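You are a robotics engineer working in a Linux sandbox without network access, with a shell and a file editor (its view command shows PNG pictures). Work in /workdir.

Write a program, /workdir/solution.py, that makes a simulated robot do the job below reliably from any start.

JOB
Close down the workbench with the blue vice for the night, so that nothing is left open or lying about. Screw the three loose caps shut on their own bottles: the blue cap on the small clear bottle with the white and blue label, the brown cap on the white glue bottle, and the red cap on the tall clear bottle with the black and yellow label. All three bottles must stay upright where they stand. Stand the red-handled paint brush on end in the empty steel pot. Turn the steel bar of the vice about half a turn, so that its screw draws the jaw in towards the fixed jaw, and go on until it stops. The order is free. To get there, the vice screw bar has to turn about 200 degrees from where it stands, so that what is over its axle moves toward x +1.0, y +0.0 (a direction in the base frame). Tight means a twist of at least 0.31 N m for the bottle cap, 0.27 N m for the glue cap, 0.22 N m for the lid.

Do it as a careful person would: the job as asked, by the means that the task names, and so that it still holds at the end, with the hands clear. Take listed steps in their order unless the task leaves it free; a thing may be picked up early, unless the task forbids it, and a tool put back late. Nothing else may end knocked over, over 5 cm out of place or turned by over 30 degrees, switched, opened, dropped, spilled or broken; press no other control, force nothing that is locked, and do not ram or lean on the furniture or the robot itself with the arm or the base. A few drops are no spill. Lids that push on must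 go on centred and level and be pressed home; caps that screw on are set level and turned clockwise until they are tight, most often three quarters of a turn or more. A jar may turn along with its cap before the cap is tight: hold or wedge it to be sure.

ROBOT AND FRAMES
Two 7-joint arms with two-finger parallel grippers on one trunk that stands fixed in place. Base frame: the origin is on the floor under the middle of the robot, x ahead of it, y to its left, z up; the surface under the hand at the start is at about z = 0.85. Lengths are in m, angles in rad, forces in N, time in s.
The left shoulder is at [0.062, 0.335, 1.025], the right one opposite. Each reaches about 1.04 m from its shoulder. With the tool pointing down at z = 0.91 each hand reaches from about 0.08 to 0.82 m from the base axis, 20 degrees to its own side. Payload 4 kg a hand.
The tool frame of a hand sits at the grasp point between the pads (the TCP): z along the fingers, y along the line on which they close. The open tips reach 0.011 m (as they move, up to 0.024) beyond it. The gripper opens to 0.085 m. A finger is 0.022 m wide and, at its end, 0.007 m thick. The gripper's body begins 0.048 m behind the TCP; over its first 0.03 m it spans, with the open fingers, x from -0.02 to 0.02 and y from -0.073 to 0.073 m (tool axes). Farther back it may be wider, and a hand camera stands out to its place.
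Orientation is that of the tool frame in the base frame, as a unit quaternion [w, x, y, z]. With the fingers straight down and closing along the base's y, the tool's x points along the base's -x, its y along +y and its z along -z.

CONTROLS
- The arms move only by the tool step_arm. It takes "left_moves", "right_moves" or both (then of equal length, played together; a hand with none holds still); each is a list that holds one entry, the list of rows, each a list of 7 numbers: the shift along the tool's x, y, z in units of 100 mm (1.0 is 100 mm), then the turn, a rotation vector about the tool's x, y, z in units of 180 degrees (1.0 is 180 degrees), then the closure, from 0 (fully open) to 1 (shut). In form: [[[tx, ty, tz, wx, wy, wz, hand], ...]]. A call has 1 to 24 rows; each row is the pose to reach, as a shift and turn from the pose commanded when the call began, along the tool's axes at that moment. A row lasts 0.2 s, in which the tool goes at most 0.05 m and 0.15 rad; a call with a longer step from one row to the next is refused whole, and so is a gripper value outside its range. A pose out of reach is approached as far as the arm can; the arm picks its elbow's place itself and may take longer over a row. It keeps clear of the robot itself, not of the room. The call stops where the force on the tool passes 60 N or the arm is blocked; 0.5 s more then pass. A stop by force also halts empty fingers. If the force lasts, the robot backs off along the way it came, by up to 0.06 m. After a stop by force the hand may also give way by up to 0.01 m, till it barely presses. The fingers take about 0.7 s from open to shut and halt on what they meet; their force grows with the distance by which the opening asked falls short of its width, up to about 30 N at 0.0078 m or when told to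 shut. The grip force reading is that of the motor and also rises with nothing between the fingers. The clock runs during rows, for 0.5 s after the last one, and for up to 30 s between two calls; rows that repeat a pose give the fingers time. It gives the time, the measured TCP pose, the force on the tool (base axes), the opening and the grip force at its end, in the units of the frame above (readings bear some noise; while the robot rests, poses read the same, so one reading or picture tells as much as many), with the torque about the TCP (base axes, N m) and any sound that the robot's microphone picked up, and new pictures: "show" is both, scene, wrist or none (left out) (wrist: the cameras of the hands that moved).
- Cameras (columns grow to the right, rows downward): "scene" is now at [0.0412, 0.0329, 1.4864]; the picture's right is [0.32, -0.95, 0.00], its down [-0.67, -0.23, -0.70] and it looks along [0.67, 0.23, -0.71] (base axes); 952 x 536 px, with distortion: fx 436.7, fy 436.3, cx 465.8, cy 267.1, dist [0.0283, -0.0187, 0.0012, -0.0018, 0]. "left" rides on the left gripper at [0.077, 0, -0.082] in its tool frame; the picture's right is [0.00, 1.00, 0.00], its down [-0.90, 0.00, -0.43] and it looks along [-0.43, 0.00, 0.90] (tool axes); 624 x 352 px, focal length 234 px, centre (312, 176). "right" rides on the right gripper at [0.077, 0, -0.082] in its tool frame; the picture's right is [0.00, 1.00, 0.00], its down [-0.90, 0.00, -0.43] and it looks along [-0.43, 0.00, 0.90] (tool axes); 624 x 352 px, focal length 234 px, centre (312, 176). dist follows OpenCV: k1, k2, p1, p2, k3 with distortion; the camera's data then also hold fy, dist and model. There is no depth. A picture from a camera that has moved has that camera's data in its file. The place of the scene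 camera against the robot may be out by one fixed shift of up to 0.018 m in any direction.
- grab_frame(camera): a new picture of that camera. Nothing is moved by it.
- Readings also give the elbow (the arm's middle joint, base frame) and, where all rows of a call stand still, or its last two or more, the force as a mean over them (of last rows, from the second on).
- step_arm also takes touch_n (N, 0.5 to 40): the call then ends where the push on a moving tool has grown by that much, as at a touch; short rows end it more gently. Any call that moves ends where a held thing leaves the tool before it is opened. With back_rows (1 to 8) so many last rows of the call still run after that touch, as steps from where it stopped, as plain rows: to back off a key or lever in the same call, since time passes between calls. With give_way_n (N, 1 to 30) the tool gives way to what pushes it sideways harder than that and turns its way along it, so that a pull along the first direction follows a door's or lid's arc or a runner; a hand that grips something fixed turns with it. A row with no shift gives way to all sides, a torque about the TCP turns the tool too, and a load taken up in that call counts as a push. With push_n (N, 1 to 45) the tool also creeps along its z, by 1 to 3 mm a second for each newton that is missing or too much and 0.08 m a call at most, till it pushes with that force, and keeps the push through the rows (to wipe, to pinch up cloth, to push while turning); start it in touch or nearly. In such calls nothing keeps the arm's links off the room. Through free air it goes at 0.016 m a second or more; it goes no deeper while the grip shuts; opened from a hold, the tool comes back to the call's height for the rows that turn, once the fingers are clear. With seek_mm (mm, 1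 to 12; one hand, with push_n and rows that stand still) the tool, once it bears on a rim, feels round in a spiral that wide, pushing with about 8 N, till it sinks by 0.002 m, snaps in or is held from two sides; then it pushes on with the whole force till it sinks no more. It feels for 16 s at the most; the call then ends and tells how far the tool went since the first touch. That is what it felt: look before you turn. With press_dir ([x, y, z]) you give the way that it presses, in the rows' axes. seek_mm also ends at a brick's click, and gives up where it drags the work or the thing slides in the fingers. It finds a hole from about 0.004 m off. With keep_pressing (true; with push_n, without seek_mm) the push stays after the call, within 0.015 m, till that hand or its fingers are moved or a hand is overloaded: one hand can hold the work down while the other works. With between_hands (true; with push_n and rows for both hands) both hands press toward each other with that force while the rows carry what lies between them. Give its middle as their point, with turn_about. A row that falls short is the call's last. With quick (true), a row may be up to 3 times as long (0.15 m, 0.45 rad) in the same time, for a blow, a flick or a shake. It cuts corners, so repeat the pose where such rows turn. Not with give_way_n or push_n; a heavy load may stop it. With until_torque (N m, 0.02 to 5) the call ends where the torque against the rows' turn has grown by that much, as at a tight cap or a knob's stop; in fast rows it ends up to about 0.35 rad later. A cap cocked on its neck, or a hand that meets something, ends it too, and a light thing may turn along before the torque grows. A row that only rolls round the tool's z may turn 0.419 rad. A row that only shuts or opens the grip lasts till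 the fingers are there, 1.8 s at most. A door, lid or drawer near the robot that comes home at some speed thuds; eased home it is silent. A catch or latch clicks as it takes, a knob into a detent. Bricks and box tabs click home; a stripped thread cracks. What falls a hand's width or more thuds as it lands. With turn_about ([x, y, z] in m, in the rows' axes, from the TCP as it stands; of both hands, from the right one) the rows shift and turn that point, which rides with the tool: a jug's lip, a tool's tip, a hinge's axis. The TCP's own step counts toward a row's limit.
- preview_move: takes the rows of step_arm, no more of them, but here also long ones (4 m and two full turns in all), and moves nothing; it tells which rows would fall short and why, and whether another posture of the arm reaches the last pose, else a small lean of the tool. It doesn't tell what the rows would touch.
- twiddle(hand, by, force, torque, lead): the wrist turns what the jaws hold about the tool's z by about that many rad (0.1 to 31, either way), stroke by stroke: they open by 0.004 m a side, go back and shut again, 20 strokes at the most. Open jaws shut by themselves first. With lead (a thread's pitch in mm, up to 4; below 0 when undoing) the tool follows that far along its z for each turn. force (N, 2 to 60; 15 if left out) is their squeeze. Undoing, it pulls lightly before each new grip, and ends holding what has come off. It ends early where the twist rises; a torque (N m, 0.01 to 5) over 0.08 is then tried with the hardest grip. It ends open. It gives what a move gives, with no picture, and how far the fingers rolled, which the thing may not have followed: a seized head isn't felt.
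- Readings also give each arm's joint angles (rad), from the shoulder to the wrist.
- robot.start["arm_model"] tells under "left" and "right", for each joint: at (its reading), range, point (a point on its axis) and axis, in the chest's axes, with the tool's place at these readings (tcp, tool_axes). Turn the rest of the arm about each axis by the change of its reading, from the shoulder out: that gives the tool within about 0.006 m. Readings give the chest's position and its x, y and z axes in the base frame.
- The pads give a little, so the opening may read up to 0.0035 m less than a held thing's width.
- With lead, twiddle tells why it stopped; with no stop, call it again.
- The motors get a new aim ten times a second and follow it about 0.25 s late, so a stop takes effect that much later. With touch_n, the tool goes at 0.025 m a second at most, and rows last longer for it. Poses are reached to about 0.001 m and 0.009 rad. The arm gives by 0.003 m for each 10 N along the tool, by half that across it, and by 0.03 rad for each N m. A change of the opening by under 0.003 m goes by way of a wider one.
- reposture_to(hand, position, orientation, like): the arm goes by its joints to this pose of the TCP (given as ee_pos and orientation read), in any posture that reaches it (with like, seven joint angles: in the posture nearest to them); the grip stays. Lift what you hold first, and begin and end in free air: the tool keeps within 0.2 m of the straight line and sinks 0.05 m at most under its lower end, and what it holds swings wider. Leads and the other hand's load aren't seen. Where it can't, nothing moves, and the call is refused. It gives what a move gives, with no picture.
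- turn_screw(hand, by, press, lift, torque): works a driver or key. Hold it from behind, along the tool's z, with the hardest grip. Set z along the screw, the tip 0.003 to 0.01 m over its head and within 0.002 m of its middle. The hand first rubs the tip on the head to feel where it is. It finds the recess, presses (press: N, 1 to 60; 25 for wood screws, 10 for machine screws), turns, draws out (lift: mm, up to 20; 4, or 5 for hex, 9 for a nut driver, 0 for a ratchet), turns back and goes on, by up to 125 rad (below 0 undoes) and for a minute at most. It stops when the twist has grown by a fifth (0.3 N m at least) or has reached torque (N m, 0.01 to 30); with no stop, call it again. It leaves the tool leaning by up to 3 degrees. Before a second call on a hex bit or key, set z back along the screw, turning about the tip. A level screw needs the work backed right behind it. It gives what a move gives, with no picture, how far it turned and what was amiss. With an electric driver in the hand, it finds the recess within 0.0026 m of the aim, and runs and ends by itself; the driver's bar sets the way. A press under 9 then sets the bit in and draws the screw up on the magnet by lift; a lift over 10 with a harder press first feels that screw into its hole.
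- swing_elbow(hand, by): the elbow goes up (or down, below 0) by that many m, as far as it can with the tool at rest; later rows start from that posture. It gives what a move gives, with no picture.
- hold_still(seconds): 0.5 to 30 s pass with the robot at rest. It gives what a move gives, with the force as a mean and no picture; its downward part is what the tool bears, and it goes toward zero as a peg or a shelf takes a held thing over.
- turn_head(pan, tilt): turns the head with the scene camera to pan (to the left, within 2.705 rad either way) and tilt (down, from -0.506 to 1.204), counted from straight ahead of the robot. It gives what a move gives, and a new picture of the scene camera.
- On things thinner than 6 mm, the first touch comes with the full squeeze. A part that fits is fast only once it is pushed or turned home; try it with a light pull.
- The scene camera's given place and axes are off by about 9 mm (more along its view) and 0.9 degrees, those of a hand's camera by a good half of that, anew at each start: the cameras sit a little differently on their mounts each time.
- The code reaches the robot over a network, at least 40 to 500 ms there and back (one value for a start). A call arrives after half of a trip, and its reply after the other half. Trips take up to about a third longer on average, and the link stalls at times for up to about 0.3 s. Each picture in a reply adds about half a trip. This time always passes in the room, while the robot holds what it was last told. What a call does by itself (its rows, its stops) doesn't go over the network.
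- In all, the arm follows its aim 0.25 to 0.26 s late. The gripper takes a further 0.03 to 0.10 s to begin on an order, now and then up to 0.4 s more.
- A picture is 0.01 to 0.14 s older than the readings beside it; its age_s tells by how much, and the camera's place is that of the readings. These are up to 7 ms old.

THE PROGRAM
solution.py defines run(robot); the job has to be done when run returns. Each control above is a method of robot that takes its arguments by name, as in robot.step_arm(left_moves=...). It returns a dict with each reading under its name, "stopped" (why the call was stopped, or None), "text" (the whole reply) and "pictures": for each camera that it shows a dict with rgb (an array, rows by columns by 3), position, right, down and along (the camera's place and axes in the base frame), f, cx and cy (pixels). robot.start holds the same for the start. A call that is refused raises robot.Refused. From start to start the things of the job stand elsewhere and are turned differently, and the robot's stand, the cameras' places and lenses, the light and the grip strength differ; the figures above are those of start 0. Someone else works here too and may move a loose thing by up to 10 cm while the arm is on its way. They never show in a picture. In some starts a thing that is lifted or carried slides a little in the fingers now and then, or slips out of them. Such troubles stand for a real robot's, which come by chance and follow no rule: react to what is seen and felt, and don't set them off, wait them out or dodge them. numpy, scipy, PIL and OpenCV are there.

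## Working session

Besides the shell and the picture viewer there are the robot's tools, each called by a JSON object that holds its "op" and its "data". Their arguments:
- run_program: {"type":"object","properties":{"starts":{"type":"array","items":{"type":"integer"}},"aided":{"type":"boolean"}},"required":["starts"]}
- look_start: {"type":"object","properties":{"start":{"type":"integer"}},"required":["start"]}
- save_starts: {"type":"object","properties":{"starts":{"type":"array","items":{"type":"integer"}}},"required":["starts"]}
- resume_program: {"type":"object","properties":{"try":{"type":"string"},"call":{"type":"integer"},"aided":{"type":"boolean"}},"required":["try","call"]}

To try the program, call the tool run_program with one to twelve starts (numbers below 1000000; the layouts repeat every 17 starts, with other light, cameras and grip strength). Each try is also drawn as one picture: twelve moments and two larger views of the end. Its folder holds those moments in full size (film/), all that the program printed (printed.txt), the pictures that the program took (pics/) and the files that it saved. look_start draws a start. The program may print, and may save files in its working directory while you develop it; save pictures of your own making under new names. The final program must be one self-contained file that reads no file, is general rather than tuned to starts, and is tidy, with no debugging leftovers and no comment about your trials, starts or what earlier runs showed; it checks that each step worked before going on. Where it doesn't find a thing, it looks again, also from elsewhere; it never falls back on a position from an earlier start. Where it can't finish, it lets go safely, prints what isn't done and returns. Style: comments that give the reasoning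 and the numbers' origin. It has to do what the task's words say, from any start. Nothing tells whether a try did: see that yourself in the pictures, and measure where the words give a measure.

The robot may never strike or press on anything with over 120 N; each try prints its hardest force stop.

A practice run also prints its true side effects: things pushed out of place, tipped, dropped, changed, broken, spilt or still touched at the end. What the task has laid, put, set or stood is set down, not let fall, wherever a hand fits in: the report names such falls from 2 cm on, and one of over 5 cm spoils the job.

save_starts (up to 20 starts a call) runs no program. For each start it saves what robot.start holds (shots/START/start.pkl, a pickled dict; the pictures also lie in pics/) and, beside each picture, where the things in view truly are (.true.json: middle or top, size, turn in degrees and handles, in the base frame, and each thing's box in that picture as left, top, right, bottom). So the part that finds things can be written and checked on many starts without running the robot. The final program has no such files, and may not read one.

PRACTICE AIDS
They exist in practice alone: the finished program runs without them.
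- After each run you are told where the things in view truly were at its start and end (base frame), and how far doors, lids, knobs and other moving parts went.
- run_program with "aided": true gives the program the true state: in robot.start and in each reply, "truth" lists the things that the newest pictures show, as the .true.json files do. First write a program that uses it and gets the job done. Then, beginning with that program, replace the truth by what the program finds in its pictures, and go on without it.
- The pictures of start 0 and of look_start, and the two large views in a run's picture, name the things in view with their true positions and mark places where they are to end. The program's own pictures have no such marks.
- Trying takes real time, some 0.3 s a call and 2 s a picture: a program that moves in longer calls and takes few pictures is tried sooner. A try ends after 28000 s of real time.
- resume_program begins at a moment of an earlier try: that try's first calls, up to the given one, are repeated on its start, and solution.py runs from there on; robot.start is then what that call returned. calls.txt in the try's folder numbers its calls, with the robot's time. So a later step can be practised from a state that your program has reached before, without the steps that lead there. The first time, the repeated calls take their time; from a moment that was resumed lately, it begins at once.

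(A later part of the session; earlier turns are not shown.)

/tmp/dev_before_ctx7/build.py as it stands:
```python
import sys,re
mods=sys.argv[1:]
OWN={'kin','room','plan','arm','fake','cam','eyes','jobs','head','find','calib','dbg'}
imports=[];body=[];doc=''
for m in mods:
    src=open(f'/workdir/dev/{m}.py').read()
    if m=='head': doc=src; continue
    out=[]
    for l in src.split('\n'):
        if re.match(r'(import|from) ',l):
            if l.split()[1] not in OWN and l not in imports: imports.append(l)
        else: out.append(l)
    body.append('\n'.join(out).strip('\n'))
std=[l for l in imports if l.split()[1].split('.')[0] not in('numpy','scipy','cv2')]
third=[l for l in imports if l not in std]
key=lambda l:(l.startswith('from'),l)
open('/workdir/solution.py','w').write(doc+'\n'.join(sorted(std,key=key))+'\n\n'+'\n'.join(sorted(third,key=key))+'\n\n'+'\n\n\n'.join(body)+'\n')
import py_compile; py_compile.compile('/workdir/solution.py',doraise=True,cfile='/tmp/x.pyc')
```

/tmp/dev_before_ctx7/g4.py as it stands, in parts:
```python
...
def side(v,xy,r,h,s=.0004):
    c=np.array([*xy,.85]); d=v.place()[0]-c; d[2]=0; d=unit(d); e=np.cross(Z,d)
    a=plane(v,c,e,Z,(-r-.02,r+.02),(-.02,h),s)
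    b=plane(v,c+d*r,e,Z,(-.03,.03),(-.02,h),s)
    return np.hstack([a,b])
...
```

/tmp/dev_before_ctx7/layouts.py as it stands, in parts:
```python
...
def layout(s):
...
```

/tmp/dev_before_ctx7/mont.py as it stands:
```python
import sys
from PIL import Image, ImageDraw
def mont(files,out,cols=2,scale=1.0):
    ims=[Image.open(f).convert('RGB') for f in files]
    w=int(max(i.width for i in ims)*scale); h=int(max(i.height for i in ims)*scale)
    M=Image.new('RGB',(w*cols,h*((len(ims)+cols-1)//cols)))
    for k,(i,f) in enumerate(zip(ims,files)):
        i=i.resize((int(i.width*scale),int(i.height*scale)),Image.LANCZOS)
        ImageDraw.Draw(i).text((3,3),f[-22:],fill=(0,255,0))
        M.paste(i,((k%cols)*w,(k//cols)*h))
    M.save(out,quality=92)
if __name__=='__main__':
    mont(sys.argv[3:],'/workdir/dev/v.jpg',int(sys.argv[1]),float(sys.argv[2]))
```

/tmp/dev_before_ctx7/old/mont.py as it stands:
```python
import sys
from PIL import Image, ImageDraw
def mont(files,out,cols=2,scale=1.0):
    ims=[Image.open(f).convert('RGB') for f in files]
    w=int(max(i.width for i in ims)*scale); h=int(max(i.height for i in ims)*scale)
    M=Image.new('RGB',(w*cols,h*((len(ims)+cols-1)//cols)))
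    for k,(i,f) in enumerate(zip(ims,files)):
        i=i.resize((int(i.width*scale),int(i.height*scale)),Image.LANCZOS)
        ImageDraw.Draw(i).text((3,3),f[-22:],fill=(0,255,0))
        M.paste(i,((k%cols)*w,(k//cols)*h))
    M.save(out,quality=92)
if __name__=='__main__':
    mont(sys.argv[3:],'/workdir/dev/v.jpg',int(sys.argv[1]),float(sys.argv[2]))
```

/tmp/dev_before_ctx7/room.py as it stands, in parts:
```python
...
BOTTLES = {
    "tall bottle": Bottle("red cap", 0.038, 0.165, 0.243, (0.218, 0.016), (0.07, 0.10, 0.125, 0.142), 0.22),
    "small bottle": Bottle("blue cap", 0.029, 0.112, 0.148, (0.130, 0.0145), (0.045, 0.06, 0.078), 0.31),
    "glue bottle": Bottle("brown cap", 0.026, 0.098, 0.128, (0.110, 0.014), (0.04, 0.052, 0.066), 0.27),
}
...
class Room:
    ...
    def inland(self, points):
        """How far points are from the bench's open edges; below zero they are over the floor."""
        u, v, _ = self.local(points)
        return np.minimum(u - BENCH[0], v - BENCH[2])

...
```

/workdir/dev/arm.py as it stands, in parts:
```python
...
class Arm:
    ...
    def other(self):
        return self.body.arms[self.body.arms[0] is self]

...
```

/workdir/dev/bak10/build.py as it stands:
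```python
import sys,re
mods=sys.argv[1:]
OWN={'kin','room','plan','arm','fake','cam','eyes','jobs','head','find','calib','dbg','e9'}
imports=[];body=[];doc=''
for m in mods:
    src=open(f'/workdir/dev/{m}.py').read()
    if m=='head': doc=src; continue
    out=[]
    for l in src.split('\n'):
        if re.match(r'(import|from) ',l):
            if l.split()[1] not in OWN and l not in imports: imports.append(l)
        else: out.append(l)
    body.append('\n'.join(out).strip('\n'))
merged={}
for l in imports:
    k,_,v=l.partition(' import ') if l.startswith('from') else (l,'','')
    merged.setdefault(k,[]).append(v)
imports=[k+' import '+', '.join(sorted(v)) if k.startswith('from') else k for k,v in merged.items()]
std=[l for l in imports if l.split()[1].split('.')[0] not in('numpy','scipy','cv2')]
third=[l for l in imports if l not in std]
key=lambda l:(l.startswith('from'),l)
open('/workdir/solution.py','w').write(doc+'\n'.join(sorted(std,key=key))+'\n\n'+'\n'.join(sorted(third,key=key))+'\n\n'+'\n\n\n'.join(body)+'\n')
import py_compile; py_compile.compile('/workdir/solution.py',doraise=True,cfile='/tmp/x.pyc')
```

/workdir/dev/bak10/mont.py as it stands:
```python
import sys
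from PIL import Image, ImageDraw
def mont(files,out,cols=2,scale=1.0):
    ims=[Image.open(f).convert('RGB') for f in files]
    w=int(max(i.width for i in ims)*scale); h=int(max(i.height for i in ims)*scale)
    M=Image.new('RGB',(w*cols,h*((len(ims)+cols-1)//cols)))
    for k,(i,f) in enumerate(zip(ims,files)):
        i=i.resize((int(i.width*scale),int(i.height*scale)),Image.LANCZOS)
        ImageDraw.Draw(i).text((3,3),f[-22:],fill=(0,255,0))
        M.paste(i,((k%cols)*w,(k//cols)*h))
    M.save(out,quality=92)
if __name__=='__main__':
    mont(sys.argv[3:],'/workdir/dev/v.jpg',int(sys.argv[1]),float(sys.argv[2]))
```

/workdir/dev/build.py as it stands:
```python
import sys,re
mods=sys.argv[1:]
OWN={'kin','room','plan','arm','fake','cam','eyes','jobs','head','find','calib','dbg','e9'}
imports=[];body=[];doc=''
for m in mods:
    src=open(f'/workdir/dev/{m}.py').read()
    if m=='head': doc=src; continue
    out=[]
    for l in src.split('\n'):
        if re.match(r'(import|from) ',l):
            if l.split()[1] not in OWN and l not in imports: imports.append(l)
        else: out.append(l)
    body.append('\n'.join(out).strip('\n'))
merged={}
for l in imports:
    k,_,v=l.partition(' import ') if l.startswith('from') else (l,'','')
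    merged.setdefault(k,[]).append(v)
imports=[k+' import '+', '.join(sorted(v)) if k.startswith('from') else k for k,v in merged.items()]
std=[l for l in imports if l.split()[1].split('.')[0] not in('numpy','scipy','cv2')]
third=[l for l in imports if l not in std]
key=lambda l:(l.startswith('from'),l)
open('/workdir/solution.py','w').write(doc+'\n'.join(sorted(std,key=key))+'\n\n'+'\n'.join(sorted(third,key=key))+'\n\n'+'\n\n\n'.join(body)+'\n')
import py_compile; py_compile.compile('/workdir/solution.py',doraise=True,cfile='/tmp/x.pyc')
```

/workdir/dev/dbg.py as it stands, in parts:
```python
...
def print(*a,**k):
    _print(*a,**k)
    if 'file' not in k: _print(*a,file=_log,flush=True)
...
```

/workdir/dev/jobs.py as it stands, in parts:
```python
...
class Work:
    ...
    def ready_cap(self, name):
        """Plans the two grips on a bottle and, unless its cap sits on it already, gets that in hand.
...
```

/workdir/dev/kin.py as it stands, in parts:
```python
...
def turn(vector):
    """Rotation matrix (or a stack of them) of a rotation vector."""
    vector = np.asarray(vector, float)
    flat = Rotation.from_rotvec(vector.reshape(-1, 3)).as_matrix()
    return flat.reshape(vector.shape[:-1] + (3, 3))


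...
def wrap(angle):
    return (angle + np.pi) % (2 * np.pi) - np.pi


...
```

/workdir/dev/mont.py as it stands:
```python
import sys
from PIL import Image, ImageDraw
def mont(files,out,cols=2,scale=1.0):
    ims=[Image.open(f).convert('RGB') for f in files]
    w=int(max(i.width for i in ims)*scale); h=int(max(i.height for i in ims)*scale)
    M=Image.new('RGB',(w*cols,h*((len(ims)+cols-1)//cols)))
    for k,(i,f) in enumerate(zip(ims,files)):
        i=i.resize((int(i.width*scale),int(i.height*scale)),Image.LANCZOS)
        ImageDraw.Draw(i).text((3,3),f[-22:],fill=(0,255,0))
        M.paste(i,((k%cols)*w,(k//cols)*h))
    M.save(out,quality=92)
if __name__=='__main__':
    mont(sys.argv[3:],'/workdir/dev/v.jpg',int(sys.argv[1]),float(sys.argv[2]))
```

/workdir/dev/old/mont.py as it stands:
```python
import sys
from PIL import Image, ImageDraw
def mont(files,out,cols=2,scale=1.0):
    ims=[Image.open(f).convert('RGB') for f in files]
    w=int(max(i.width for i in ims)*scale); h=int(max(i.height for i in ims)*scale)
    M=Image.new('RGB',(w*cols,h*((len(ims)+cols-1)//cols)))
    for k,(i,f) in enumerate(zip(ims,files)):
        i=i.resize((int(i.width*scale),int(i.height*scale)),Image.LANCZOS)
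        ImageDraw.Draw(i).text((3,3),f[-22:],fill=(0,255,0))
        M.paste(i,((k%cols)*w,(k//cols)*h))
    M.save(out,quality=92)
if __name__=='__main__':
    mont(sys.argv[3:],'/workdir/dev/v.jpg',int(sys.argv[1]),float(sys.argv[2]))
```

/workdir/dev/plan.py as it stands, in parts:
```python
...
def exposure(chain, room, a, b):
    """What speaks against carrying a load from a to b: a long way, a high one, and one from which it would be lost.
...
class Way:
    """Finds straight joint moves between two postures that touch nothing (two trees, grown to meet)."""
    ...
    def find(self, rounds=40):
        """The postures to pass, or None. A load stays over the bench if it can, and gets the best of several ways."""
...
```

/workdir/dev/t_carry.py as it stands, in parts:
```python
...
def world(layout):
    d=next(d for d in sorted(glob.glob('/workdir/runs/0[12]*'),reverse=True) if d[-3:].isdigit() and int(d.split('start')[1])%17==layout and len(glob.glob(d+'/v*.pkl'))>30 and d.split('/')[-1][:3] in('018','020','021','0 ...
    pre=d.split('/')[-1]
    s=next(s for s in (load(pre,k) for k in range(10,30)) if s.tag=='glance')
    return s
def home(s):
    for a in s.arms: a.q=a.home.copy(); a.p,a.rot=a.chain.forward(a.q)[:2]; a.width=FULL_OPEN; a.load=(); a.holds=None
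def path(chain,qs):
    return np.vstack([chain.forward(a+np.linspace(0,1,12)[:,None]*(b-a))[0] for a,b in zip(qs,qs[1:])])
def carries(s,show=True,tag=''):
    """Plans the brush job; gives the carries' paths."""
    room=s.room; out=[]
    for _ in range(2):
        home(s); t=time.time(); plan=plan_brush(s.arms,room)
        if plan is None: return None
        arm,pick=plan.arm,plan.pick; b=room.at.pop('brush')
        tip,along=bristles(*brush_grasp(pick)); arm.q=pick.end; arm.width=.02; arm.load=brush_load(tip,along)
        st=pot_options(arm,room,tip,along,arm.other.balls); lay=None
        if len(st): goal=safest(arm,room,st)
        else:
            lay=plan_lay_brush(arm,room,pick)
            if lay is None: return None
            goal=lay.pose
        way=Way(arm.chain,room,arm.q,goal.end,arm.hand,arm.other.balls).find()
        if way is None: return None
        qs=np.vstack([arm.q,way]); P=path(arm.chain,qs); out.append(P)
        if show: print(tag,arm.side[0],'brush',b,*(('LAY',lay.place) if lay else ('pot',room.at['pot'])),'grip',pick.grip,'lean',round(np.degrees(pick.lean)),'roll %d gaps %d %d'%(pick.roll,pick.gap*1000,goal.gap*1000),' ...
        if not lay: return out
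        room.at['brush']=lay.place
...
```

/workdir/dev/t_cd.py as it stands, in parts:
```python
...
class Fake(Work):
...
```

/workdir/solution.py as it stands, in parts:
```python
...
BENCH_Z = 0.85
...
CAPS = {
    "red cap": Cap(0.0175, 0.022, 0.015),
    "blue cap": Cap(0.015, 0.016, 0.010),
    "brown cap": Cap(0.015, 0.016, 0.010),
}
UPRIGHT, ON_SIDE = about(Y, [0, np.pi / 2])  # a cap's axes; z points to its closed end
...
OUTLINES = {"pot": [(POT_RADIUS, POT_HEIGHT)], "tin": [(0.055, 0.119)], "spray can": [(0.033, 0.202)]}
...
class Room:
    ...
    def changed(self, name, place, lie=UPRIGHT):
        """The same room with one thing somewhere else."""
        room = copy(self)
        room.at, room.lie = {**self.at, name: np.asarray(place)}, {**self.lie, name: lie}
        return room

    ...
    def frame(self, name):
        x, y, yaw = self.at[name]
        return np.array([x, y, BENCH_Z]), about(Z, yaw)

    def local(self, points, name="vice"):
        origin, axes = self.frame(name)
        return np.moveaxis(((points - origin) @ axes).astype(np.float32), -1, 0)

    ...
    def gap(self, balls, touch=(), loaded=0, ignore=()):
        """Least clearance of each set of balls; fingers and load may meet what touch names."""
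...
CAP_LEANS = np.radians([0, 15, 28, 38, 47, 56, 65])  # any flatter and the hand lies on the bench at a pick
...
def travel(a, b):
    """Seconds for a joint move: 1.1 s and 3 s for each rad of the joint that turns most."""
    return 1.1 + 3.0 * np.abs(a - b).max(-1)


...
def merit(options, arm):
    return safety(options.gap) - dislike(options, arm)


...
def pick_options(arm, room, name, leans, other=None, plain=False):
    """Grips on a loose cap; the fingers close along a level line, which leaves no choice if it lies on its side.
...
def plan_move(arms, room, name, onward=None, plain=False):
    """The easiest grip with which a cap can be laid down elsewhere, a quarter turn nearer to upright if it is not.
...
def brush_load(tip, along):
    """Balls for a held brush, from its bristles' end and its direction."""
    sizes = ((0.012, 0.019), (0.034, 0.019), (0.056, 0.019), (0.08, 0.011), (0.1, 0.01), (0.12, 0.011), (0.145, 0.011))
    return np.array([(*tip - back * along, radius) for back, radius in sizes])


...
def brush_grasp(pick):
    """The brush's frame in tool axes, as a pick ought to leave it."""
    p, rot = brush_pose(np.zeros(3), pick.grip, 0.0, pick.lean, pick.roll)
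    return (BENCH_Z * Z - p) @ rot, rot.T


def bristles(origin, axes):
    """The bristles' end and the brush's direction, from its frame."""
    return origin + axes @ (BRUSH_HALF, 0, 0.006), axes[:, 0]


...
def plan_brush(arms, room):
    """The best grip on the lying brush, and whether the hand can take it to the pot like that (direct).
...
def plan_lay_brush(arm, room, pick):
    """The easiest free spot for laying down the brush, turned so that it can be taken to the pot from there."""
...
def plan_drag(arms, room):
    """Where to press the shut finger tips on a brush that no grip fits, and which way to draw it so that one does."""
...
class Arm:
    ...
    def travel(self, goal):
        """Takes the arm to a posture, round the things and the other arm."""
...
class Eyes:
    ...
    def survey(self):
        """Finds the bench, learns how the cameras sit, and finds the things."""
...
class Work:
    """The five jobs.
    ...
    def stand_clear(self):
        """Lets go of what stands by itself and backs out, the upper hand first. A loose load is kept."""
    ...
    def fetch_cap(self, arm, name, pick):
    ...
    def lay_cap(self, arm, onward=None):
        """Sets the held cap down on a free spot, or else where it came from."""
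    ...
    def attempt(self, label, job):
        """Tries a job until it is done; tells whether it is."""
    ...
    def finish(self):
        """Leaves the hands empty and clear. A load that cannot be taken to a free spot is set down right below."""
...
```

```bash
cd /workdir/dev; cat > t_cc.py <<'E'
"""Offline: the caps' carries in each layout."""
from t_cd import *
dg=lambda a:int(round(np.degrees(wrap(a))))
tot=0
for L in range(int(sys.argv[1]),17,2):
    s=world(L); s.room.turned={}
    for b in list(reversed(BOTTLES))[:int(sys.argv[2])]:
        n=BOTTLES[b].cap; f=Fake(s); home(s); at=s.room.at[n]; plan=f.ready_cap(b); arm=plan.turner
        way=Way(arm.chain,s.room,arm.q,plan.turn.end,arm.hand,arm.other.balls).find(100); qs=np.vstack([arm.q,way]); P=path(arm.chain,qs)
        e=exposure(arm.chain,s.room,qs[:-1],qs[1:]).sum(); tot+=e
        print(L,n[:3],at,'->',s.room.at[b],'bottle inl %.2f'%s.room.inland(np.append(s.room.at[b],0)),arm.side[0],'yaw',dg(plan.turn.yaw),'lean',dg(plan.turn.lean),'roll',dg(plan.turn.roll),'str',dg(plan.stroke),'gap %d'%(plan.gap*1000),'sc %.1f'%plan.score,'legs',len(way),'len %.2f'%np.linalg.norm(np.diff(P,axis=0),axis=1).sum(),'z %.2f'%(P[:,2].max()-.85),'inl %.2f end %.2f'%(s.room.inland(P).min(),s.room.inland(P[-1])),'expo %.2f'%e,flush=True)
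        home(s)
print('total',tot)
E
export OMP_NUM_THREADS=1; (timeout 560 python3 t_cc.py 0 3 > n0.txt 2>&1 &) ; timeout 560 python3 t_cc.py 1 3 > n1.txt 2>&1; while pgrep -f t_cc.py >/dev/null; do sleep 3; done; cat n0.txt n1.txt | sort -k2,2 -k1,1n | cut -c1-170
```

```text
total 14.25104895986412
total 17.37837963459997
0 blu [0.63 0.07] -> [0.61 0.33] bottle inl 0.36 l yaw -40 lean 0 roll 0 str 100 gap 24 sc 9.0 legs 1 len 0.30 z 0.26 inl 0.20 end 0.36 expo 0.48
1 blu [0.68 0.12] -> [0.6  0.33] bottle inl 0.36 l yaw 81 lean 0 roll 0 str 100 gap 24 sc 8.6 legs 2 len 0.31 z 0.26 inl 0.20 end 0.36 expo 0.49
2 blu [0.5  0.12] -> [0.5  0.25] bottle inl 0.25 l yaw 80 lean 0 roll 0 str 90 gap 26 sc 8.9 legs 1 len 0.20 z 0.26 inl 0.20 end 0.25 expo 0.32
3 blu [0.69 0.12] -> [0.64 0.36] bottle inl 0.39 l yaw -57 lean 0 roll 0 str 90 gap 26 sc 9.0 legs 1 len 0.29 z 0.26 inl 0.20 end 0.39 expo 0.46
4 blu [0.66 0.12] -> [0.65 0.46] bottle inl 0.40 l yaw 73 lean 15 roll -180 str 50 gap 9 sc 7.3 legs 1 len 0.38 z 0.26 inl 0.18 end 0.40 expo 0.60
5 blu [0.65 0.26] -> [0.7  0.42] bottle inl 0.40 l yaw 78 lean 15 roll 0 str 60 gap 7 sc 7.1 legs 1 len 0.21 z 0.26 inl 0.27 end 0.39 expo 0.33
6 blu [0.51 0.17] -> [0.57 0.32] bottle inl 0.32 l yaw -51 lean 15 roll 0 str 70 gap 19 sc 8.5 legs 1 len 0.23 z 0.26 inl 0.22 end 0.29 expo 0.36
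7 blu [0.5  0.12] -> [0.51 0.21] bottle inl 0.26 l yaw -115 lean 15 roll -180 str 100 gap 30 sc 8.8 legs 2 len 0.20 z 0.26 inl 0.18 end 0.27 expo 0.31
8 blu [ 0.62 -0.02] -> [ 0.76 -0.16] bottle inl 0.20 l yaw -15 lean 47 roll 0 str 60 gap 21 sc 7.6 legs 1 len 0.18 z 0.25 inl 0.13 end 0.13 expo 0.46
9 blu [0.48 0.07] -> [0.66 0.3 ] bottle inl 0.40 l yaw -83 lean 0 roll 0 str 80 gap 16 sc 8.1 legs 1 len 0.35 z 0.26 inl 0.20 end 0.40 expo 0.55
10 blu [0.6  0.21] -> [0.63 0.36] bottle inl 0.38 l yaw 63 lean 0 roll 0 str 70 gap 17 sc 8.7 legs 1 len 0.22 z 0.26 inl 0.24 end 0.38 expo 0.34
11 blu [0.65 0.16] -> [0.6  0.28] bottle inl 0.30 l yaw -55 lean 0 roll 0 str 90 gap 14 sc 8.5 legs 1 len 0.20 z 0.26 inl 0.24 end 0.30 expo 0.31
12 blu [0.49 0.12] -> [0.6  0.38] bottle inl 0.35 l yaw -54 lean 0 roll 0 str 80 gap 16 sc 8.7 legs 1 len 0.33 z 0.26 inl 0.20 end 0.35 expo 0.52
13 blu [0.48 0.17] -> [0.61 0.37] bottle inl 0.36 l yaw -66 lean 0 roll 0 str 80 gap 16 sc 8.7 legs 1 len 0.29 z 0.26 inl 0.20 end 0.36 expo 0.46
14 blu [0.7  0.12] -> [0.7  0.23] bottle inl 0.31 l yaw 51 lean 15 roll 0 str 60 gap 12 sc 8.0 legs 1 len 0.18 z 0.26 inl 0.19 end 0.27 expo 0.28
15 blu [0.56 0.12] -> [0.61 0.34] bottle inl 0.36 l yaw -69 lean 0 roll 0 str 80 gap 16 sc 8.7 legs 1 len 0.28 z 0.26 inl 0.20 end 0.36 expo 0.44
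16 blu [0.69 0.07] -> [0.66 0.2 ] bottle inl 0.33 l yaw -62 lean 15 roll 0 str 70 gap 15 sc 8.1 legs 2 len 0.23 z 0.26 inl 0.21 end 0.37 expo 0.38
0 bro [0.54 0.07] -> [0.33 0.09] bottle inl 0.08 l yaw -152 lean 15 roll -180 str 80 gap 18 sc 8.5 legs 1 len 0.25 z 0.24 inl 0.10 end 0.10 expo 0.62
1 bro [0.59 0.12] -> [0.65 0.24] bottle inl 0.31 l yaw -39 lean 15 roll 0 str 70 gap 19 sc 8.1 legs 1 len 0.20 z 0.24 inl 0.21 end 0.34 expo 0.29
2 bro [0.41 0.12] -> [0.27 0.29] bottle inl 0.02 l yaw -61 lean 28 roll -180 str 90 gap 21 sc 8.8 legs 1 len 0.28 z 0.24 inl 0.00 end 0.00 expo 1.09
3 bro [0.6  0.12] -> [0.37 0.23] bottle inl 0.12 l yaw -87 lean 28 roll -180 str 80 gap 25 sc 8.8 legs 1 len 0.29 z 0.24 inl 0.12 end 0.12 expo 0.64
4 bro [0.56 0.12] -> [0.33 0.17] bottle inl 0.08 l yaw -21 lean 0 roll 0 str 100 gap 31 sc 8.8 legs 1 len 0.28 z 0.24 inl 0.08 end 0.08 expo 0.79
5 bro [0.56 0.26] -> [0.55 0.35] bottle inl 0.26 l yaw -98 lean 15 roll -180 str 80 gap 16 sc 8.6 legs 2 len 0.19 z 0.24 inl 0.26 end 0.26 expo 0.29
6 bro [0.42 0.17] -> [0.42 0.24] bottle inl 0.17 l yaw -125 lean 15 roll -180 str 70 gap 19 sc 8.0 legs 2 len 0.17 z 0.24 inl 0.18 end 0.18 expo 0.33
7 bro [0.41 0.12] -> [0.33 0.42] bottle inl 0.08 l yaw -71 lean 0 roll 0 str 70 gap 24 sc 8.0 legs 1 len 0.36 z 0.24 inl 0.08 end 0.08 expo 0.97
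8 bro [0.55 0.04] -> [0.41 0.16] bottle inl 0.02 r yaw 55 lean 0 roll 0 str 100 gap 36 sc 9.4 legs 1 len 0.24 z 0.24 inl 0.02 end 0.02 expo 0.86
9 bro [0.38 0.07] -> [0.45 0.16] bottle inl 0.20 l yaw -114 lean 28 roll -180 str 90 gap 22 sc 8.4 legs 2 len 0.37 z 0.24 inl 0.10 end 0.21 expo 0.57
10 bro [0.51 0.21] -> [0.34 0.49] bottle inl 0.09 l yaw -70 lean 0 roll 0 str 60 gap 10 sc 7.1 legs 1 len 0.37 z 0.24 inl 0.09 end 0.09 expo 0.91
11 bro [0.56 0.16] -> [0.47 0.17] bottle inl 0.17 l yaw -141 lean 28 roll -180 str 80 gap 25 sc 8.5 legs 1 len 0.17 z 0.24 inl 0.20 end 0.20 expo 0.27
12 bro [0.4  0.12] -> [0.4  0.27] bottle inl 0.15 l yaw -90 lean 28 roll -180 str 80 gap 25 sc 8.8 legs 1 len 0.21 z 0.24 inl 0.15 end 0.15 expo 0.43
13 bro [0.39 0.17] -> [0.28 0.26] bottle inl 0.03 l yaw -67 lean 28 roll -180 str 90 gap 22 sc 8.7 legs 1 len 0.22 z 0.24 inl 0.01 end 0.01 expo 0.88
14 bro [0.61 0.12] -> [0.68 0.33] bottle inl 0.41 l yaw 40 lean 15 roll 0 str 70 gap 20 sc 7.6 legs 1 len 0.24 z 0.24 inl 0.20 end 0.38 expo 0.35
15 bro [0.46 0.12] -> [0.31 0.18] bottle inl 0.06 l yaw 49 lean 0 roll 0 str 90 gap 17 sc 8.1 legs 1 len 0.21 z 0.24 inl 0.06 end 0.06 expo 0.68
16 bro [0.6  0.07] -> [0.5 0.1] bottle inl 0.22 l yaw -148 lean 15 roll -180 str 80 gap 16 sc 8.5 legs 1 len 0.17 z 0.24 inl 0.20 end 0.23 expo 0.27
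0 red [0.72 0.07] -> [0.88 0.26] bottle inl 0.38 l yaw 35 lean 56 roll 0 str 50 gap 36 sc 7.8 legs 1 len 0.30 z 0.33 inl 0.17 end 0.30 expo 0.72
1 red [0.77 0.12] -> [0.82 0.32] bottle inl 0.40 l yaw 49 lean 47 roll 0 str 70 gap 28 sc 8.3 legs 1 len 0.29 z 0.34 inl 0.16 end 0.30 expo 0.75
2 red [0.59 0.12] -> [0.74 0.25] bottle inl 0.32 l yaw 43 lean 28 roll 0 str 100 gap 33 sc 8.9 legs 1 len 0.30 z 0.35 inl 0.19 end 0.26 expo 0.76
3 red [0.78 0.12] -> [0.95 0.2 ] bottle inl 0.27 l yaw 12 lean 56 roll 0 str 50 gap 32 sc 7.4 legs 1 len 0.29 z 0.33 inl 0.23 end 0.24 expo 0.96
4 red [0.75 0.12] -> [0.8  0.34] bottle inl 0.42 l yaw 51 lean 38 roll 0 str 60 gap 35 sc 7.7 legs 1 len 0.31 z 0.35 inl 0.18 end 0.33 expo 0.86
5 red [0.74 0.26] -> [0.85 0.31] bottle inl 0.34 l yaw 29 lean 38 roll 0 str 60 gap 29 sc 8.5 legs 1 len 0.26 z 0.35 inl 0.26 end 0.29 expo 0.72
6 red [0.6  0.17] -> [0.71 0.33] bottle inl 0.36 l yaw 30 lean 15 roll 0 str 90 gap 37 sc 9.0 legs 1 len 0.31 z 0.36 inl 0.21 end 0.33 expo 0.69
7 red [0.59 0.12] -> [0.63 0.43] bottle inl 0.38 l yaw 80 lean 28 roll -180 str 60 gap 30 sc 8.3 legs 1 len 0.41 z 0.35 inl 0.17 end 0.38 expo 0.80
8 red [ 0.68 -0.09] -> [0.9  0.15] bottle inl 0.39 l yaw 18 lean 56 roll 0 str 40 gap 30 sc 7.7 legs 1 len 0.36 z 0.33 inl 0.14 end 0.32 expo 1.08
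9 red [0.57 0.07] -> [0.71 0.14] bottle inl 0.27 l yaw 24 lean 28 roll 0 str 100 gap 37 sc 8.9 legs 1 len 0.28 z 0.35 inl 0.20 end 0.23 expo 0.80
10 red [0.69 0.21] -> [0.6  0.52] bottle inl 0.35 l yaw 89 lean 47 roll 0 str 50 gap 20 sc 7.3 legs 1 len 0.35 z 0.34 inl 0.21 end 0.35 expo 0.65
11 red [0.74 0.16] -> [0.81 0.33] bottle inl 0.41 l yaw 40 lean 38 roll 0 str 60 gap 37 sc 8.4 legs 1 len 0.29 z 0.35 inl 0.22 end 0.34 expo 0.70
12 red [0.58 0.12] -> [0.8  0.27] bottle inl 0.35 l yaw 26 lean 28 roll 0 str 70 gap 25 sc 8.6 legs 1 len 0.34 z 0.35 inl 0.20 end 0.32 expo 0.83
13 red [0.57 0.17] -> [0.82 0.32] bottle inl 0.35 l yaw 39 lean 38 roll 0 str 70 gap 25 sc 8.5 legs 1 len 0.34 z 0.35 inl 0.18 end 0.28 expo 0.86
14 red [0.79 0.12] -> [0.91 0.21] bottle inl 0.29 l yaw 12 lean 47 roll 0 str 50 gap 23 sc 8.1 legs 1 len 0.27 z 0.34 inl 0.17 end 0.26 expo 0.87
15 red [0.65 0.12] -> [0.65 0.47] bottle inl 0.40 l yaw 84 lean 47 roll 0 str 50 gap 7 sc 5.5 legs 1 len 0.37 z 0.34 inl 0.15 end 0.38 expo 0.70
16 red [0.78 0.07] -> [0.86 0.09] bottle inl 0.22 l yaw 13 lean 47 roll 0 str 60 gap 37 sc 8.1 legs 2 len 0.49 z 0.34 inl 0.14 end 0.19 expo 1.52
```

```bash
cd /workdir/runs; for r in 048_start225 048_start226 049_start234 049_start231; do echo $r; n=$(wc -l < $r/calls.txt); tail -n 135 $r/calls.txt | head -n 100 | awk '{printf "%s:%s%s ",$1,int($2),substr($4,1,1)}'; echo; ls $r/pics/*.png | tail -n 52 | xargs -n1 basename | sed 's/.png//;s/_left/l/;s/_right/r/;s/_scene/s/' | tr '\n' ' '; echo; done
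```

```text
048_start225
210:370s 211:370g 212:371g 213:376s 214:377s 215:378s 216:379s 217:380s 218:381s 219:385s 220:387s 221:389s 222:391s 223:392s 224:393s 225:394s 226:395s 227:396s 228:399s 229:400s 230:403s 231:404s 232:405s 233:406s 234:407s 235:408s 236:411s 237:412s 238:414s 239:416s 240:418s 241:419s 242:420s 243:421s 244:422s 245:423s 246:425s 247:426s 248:427s 249:428s 250:430s 251:431s 252:432s 253:433s 254:434s 255:435s 256:436s 257:438s 258:439s 259:440s 260:441g 261:441g 262:441g 263:445r 264:449r 265:451r 266:452g 267:452g 268:452g 269:455s 270:459r 271:460g 272:463s 273:464g 274:466s 275:467s 276:469s 277:470s 278:471g 279:471g 280:471g 281:482r 282:484r 283:487s 284:489s 285:490s 286:497r 287:497g 288:498g 289:498g 290:498g 291:499g 292:499g 293:504s 294:509r 295:509g 296:513s 297:513g 298:515s 299:516s 300:518s 301:519s 302:520g 303:520g 304:520g 305:527r 306:531r 307:531g 308:532g 309:532g 
134r 135l 146l 147l 203l 204r 205s 211l 212r 213s 216l 218l 228l 232r 233l 243l 244l 295l 296r 297s 301l 302r 303s 306l 308l 313l 314r 315s 323l 324r 325s 326l 327r 328s 331l 333l 338l 339r 340s 343l 344l 345r 346s 355l 356r 357s 360l 361r 362s 364r 373r 380r 
048_start226
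214:354s 215:357s 216:357s 217:358s 218:359s 219:361s 220:363s 221:364s 222:366s 223:367s 224:368s 225:369s 226:370s 227:371s 228:374s 229:375s 230:378s 231:379s 232:380s 233:381s 234:382s 235:383s 236:384s 237:385s 238:387s 239:388s 240:389s 241:389s 242:390s 243:391s 244:392s 245:393s 246:394s 247:395s 248:396s 249:396s 250:398s 251:399s 252:400s 253:401s 254:401g 255:402g 256:402g 257:405r 258:412r 259:412g 260:412g 261:412g 262:415s 263:423r 264:423g 265:426s 266:426g 267:428s 268:429s 269:430s 270:431s 271:431s 272:433s 273:434s 274:435s 275:443r 276:443g 277:443g 278:444g 279:444g 280:444g 281:444g 282:447s 283:455r 284:455g 285:458s 286:459g 287:461s 288:461s 289:462s 290:463s 291:464s 292:466s 293:466g 294:466g 295:466g 296:470r 297:480r 298:481g 299:481g 300:481g 301:481g 302:481g 303:481g 304:488r 305:488g 306:495r 307:496s 308:498s 309:498s 310:499s 311:503s 312:504s 313:505s 
135r 136l 145l 146l 194l 195r 196s 199l 200r 201s 204l 206l 216l 220r 221l 232l 233l 285l 286r 287s 290l 291r 292s 295r 297r 308l 309r 310s 311l 312r 313s 316l 318l 325l 326r 327s 330l 331r 332s 333l 334r 335s 337r 352l 353r 354s 357l 358r 359s 361r 372r 381r 
049_start234
182:310s 183:312s 184:313s 185:314s 186:315s 187:316s 188:317s 189:317g 190:318g 191:323s 192:324s 193:325s 194:326s 195:327s 196:328s 197:331s 198:333s 199:334s 200:337s 201:338s 202:340s 203:342s 204:343s 205:346s 206:347s 207:347s 208:349s 209:352s 210:353s 211:355s 212:356s 213:358s 214:359s 215:360s 216:360s 217:361s 218:362s 219:363s 220:364s 221:364s 222:365s 223:366s 224:368s 225:369s 226:370s 227:370g 228:370g 229:370g 230:373r 231:381r 232:381g 233:381g 234:381g 235:383s 236:394r 237:394g 238:398s 239:398g 240:400s 241:401s 242:401s 243:402s 244:403s 245:404s 246:406s 247:407s 248:420r 249:420g 250:420g 251:420g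 252:420g 253:420g 254:421g 255:423s 256:434r 257:434g 258:437s 259:437g 260:439s 261:440s 262:441s 263:442s 264:443s 265:444s 266:444g 267:445g 268:445g 269:453r 270:456r 271:456g 272:457g 273:457g 274:457g 275:457g 276:457g 277:459s 278:460s 279:461s 280:465s 281:466s 
126l 129r 130l 140l 141l 180l 181r 182s 185l 186r 187s 190l 194l 203l 207r 208l 217l 218l 258l 259r 260s 263l 264r 265s 268r 270r 281l 282r 283s 284l 285r 286s 289r 291r 299l 300r 301s 304r 305l 306s 307l 308r 309s 321l 322r 323s 326l 327r 328s 330r 341r 349r 
049_start231
233:396s 234:398s 235:400s 236:401s 237:403s 238:404s 239:405s 240:407s 241:409s 242:411s 243:412s 244:413s 245:413s 246:415s 247:416s 248:417s 249:418s 250:419s 251:420s 252:421s 253:421s 254:423s 255:425s 256:426s 257:427s 258:429s 259:429s 260:430s 261:431s 262:432s 263:433s 264:435s 265:436s 266:438s 267:438g 268:438g 269:438g 270:444r 271:451r 272:451g 273:452g 274:452g 275:455s 276:463r 277:463g 278:467s 279:468s 280:468g 281:470s 282:471s 283:472s 284:473s 285:474s 286:475s 287:477s 288:477g 289:478g 290:478g 291:485r 292:486s 293:493r 294:493g 295:493g 296:493g 297:494g 298:494g 299:495g 300:503r 301:503g 302:505s 303:509s 304:510s 305:512s 306:515s 307:517s 308:524r 309:524g 310:524g 311:524g 312:527s 313:533r 314:533g 315:537s 316:537g 317:539s 318:541s 319:542s 320:542g 321:543g 322:543g 323:549r 324:549g 325:555r 326:563r 327:564r 328:565g 329:565g 330:565g 331:566g 332:566g 
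210l 211r 212s 215l 218l 227l 232r 233l 244l 245l 301l 302r 303s 306l 307r 308s 311l 314l 323l 324r 325s 329l 330r 331s 332l 333r 334s 336r 345l 346r 347s 350l 352l 356l 357r 358s 360r 364l 365r 366s 367l 368r 369s 379l 380r 381s 383l 384r 385s 387r 395r 403r 
```

```bash
cd /workdir/dev; R=../runs; python3 mont.py 3 0.9 $R/048_start226/pics/295_right.png $R/048_start226/pics/297_right.png $R/048_start226/pics/325_left.png $R/049_start234/pics/270_right.png $R/049_start234/pics/291_right.png $R/049_start234/pics/300_right.png $R/049_start231/pics/314_left.png $R/049_start231/pics/323_left.png $R/048_start225/pics/313_left.png
```

```text
(no output)
```

View /workdir/dev/v.jpg

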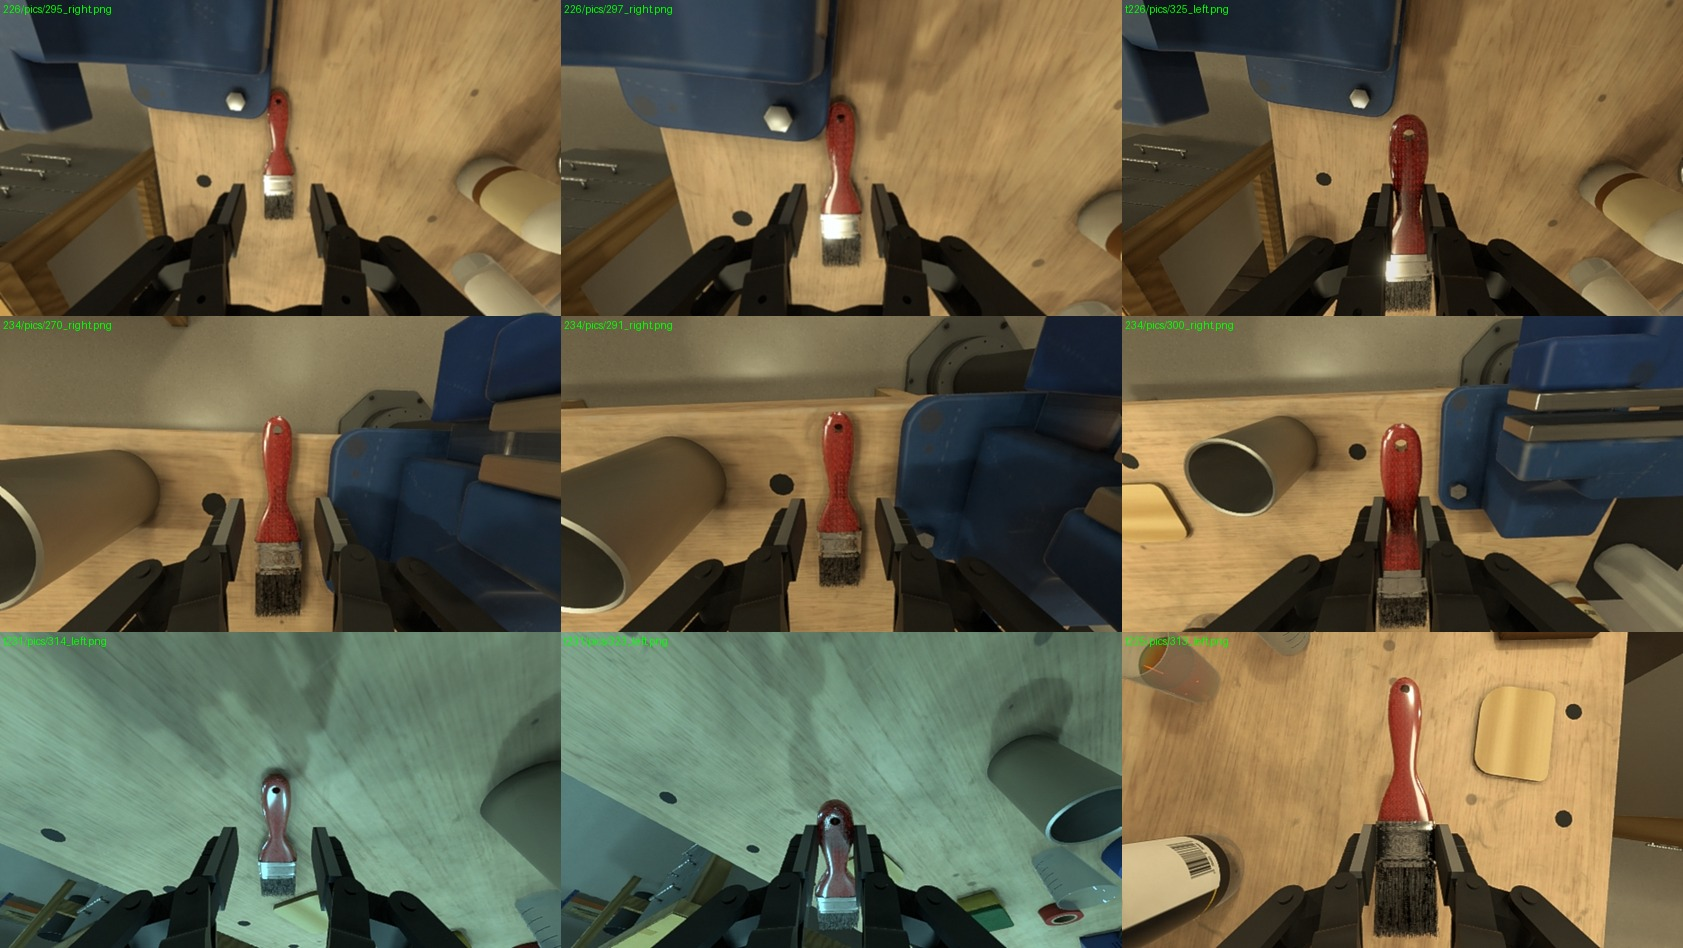

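```bash
cd /workdir/dev; cat > e16.py <<'E'
_plan_lay=plan_lay
def run(robot):
    global plan_lay
    work=Work(robot); work.eyes.survey(); room=work.room; arms=work.arms; rng=np.random.default_rng(1)
    for b in reversed(BOTTLES):
        n=BOTTLES[b].cap; cap=CAPS[n]; m=None
        for _ in range(400):
            o=[b,b,'small bottle','pot'][rng.integers(4)]; a=rng.uniform(0,6.28)
            spot=room.at[o]+(OUTLINES[o][0][0]+cap.radius+rng.uniform(.008,.03))*np.array([np.cos(a),np.sin(a)])
            after=room.changed(n,spot)
            if room.inland(np.append(spot,0))<.06 or room.gap(np.array([[*spot,BENCH_Z+.01,cap.radius]]),ignore=(n,'bench'))<.008: continue
            if any(len(pick_options(x,after,n,CAP_LEANS,x.other.parked)) for x in arms): continue
            m=plan_move(arms,after,n,plain=True,fine=True)
            if m and abs(m.pick.slant)>.2:
                picks=pick_options(m.arm,room,n,[m.pick.lean],m.arm.other.parked,True,[m.pick.slant]); picks=picks[picks.roll==m.pick.roll]
                if len(picks): break
            m=None
        print(n,'spot',m and (spot,m.arm.side,np.degrees([m.pick.yaw,m.pick.lean,m.pick.slant,m.pick.roll]),m.pick.gap))
        if m:
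            try:
                work.stand_clear()
                work.fetch_cap(m.arm,n,picks[(merit(picks,m.arm)-.1*travel(picks.end,m.pick.end)).argmax()])
                m.arm.source=Plan(place=spot,lie=UPRIGHT,pose=m.pick); plan_lay=lambda *a:None
                work.lay_cap(m.arm)
            except Trouble as e: print('setup',e)
            plan_lay=_plan_lay
        _p('=== RESCUE',n)
        work.attempt(b,partial(work.close_bottle,b))
    work.finish()
E
python3 build.py kin room plan arm cam find eyes jobs dbg e16
cat > t_bd2.py <<'E'
"""Brush dropped near its carry, with drags."""
from t_carry import *
import pickle
part,count=int(sys.argv[1]),int(sys.argv[2]); res=[]
def solve(s):
    log=[]
    for _ in range(3):
        home(s); plan=plan_brush(s.arms,s.room)
        if plan is None:
            d=plan_drag(s.arms,s.room)
            if d is None: return False,log+['unreachable']
            s.room.at['brush']=s.room.at['brush']+d.shift; log.append('drag'); continue
        if plan.direct: return True,log
        arm,pick=plan.arm,plan.pick; b=s.room.at.pop('brush'); arm.q=pick.end; arm.width=.02; arm.load=brush_load(*bristles(*brush_grasp(pick)))
        lay=plan_lay_brush(arm,s.room,pick); s.room.at['brush']=b
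        return lay is not None,log+['lay']
    return False,log
for L in range(part,17,2):
    rng=np.random.default_rng(L); s=world(L)
    for c in CAPS: s.room.at.pop(c)
    P=np.vstack(carries(s,False))
    for _ in range(count):
        while True:
            p=P[rng.integers(len(P))]
            place=np.array([*(p[:2]+rng.normal(0,.01+.22*(p[2]-BENCH_Z),2)),rng.uniform(0,6.28)]); s.room.at['brush']=place
            lying=brush_load(*bristles(*s.room.frame('brush')))
            if s.room.gap(lying,ignore=('brush','bench','clutter','bar'))>-.003: break
        at=dict(s.room.at); t=time.time()
        ok,log=solve(s) if s.room.inland(np.append(place[:2],0))>0 else (False,['FLOOR'])
        res.append(dict(L=L,at=at,ok=ok,log=log))
        if not ok or 'drag' in log: print(L,ok,place,'uv',s.room.local(np.append(place[:2],0))[:2],'out %.2f'%np.hypot(place[0]-.062,abs(place[1])-.335),log,'%.0fs'%(time.time()-t),flush=True)
    pickle.dump(res,open(f'bd_{part}.pkl','wb'))
print(sum(r['ok'] for r in res),len(res))
E
export OMP_NUM_THREADS=1; (setsid sh -c 'python3 t_bd2.py 0 12 > bd0.txt 2>&1; python3 t_bd2.py 1 12 > bd1.txt 2>&1' > /dev/null 2>&1 &)
```

```text
(no output)
```

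{"op": "run_program", "data": {"starts": [28], "aided": true}}

```text
start 28: the program ran to its end; ended at 672 s after 369 calls; force stops 0; side effects: none; picture: runs/050_start28/film.png
truly, at the start (base frame, m): alcohol bottle middle [0.6, 0.279, 0.924], turned 4.0 degrees; round glue bottle middle [0.468, 0.173, 0.914], turned 69.0 degrees; sugar soap bottle middle [0.812, 0.335, 0.971], turned 141.0 degrees; paint brush middle [0.589, 0.03, 0.856], turned -13.0 degrees; brush pot middle [0.823, 0.203, 0.89], turned 115.0 degrees; foam model stand middle [1.614, -1.463, 0.943], turned -90.0 degrees; vice screw bar middle [0.43, -0.149, 0.896], turned to 200.0 degrees (shut 0.0, open 200.0); vice jaw middle [0.43, -0.074, 0.92], slid to 0.0033 (shut 0.0, open 0.08); wood stain tin middle [0.5, 0.425, 0.909], turned -10.0 degrees; glue cap middle [0.56, 0.164, 0.858], turned -90.0 degrees
truly, at the end (base frame, m): alcohol bottle middle [0.6, 0.279, 0.924], turned 3.0 degrees; round glue bottle middle [0.468, 0.173, 0.914], turned 69.0 degrees; sugar soap bottle middle [0.813, 0.335, 0.971], turned 141.0 degrees; paint brush middle [0.589, 0.03, 0.856], turned -13.0 degrees; brush pot middle [0.823, 0.203, 0.89], turned 115.0 degrees; foam model stand middle [1.614, -1.463, 0.943], turned -90.0 degrees; vice screw bar middle [0.43, -0.149, 0.896], turned to 200.0 degrees (shut 0.0, open 200.0); glue cap middle [0.468, 0.173, 0.974], turned -37.0 degrees
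truly, parts that move: vice screw bar turns from 0 (shut) to 200 (open) degrees: 200 at the start, 200 to 200 on the way, 200 at the end; vice jaw slides from 0 (shut) to 80 (open) mm: 3.3 at the start, 3.3 to 3.3 on the way, 3.3 at the end; left side bench drawer slides from 0 (shut) to 385 (open) mm: 0 at the start, 0 to 0 on the way, 0 at the end
brown cap spot (array([0.6562, 0.2602]), 'left', array([145.7386,  20.    , -14.078 , 180.    ]), np.float32(0.015368987))
Done glue bottle: tight at 0.42 N m after 262 degrees.
blue cap spot (array([0.8527, 0.1478]), 'right', array([ 79.2064,  56.    , -14.078 ,   0.    ]), np.float32(0.009595997))
Done small bottle: tight at 0.51 N m after 263 degrees.
red cap spot (array([0.7963, 0.2539]), 'left', array([294.9097,   4.    ,  20.9248,   0.    ]), np.float32(0.010849198))
Done tall bottle: tight at 0.43 N m after 266 degrees.
```

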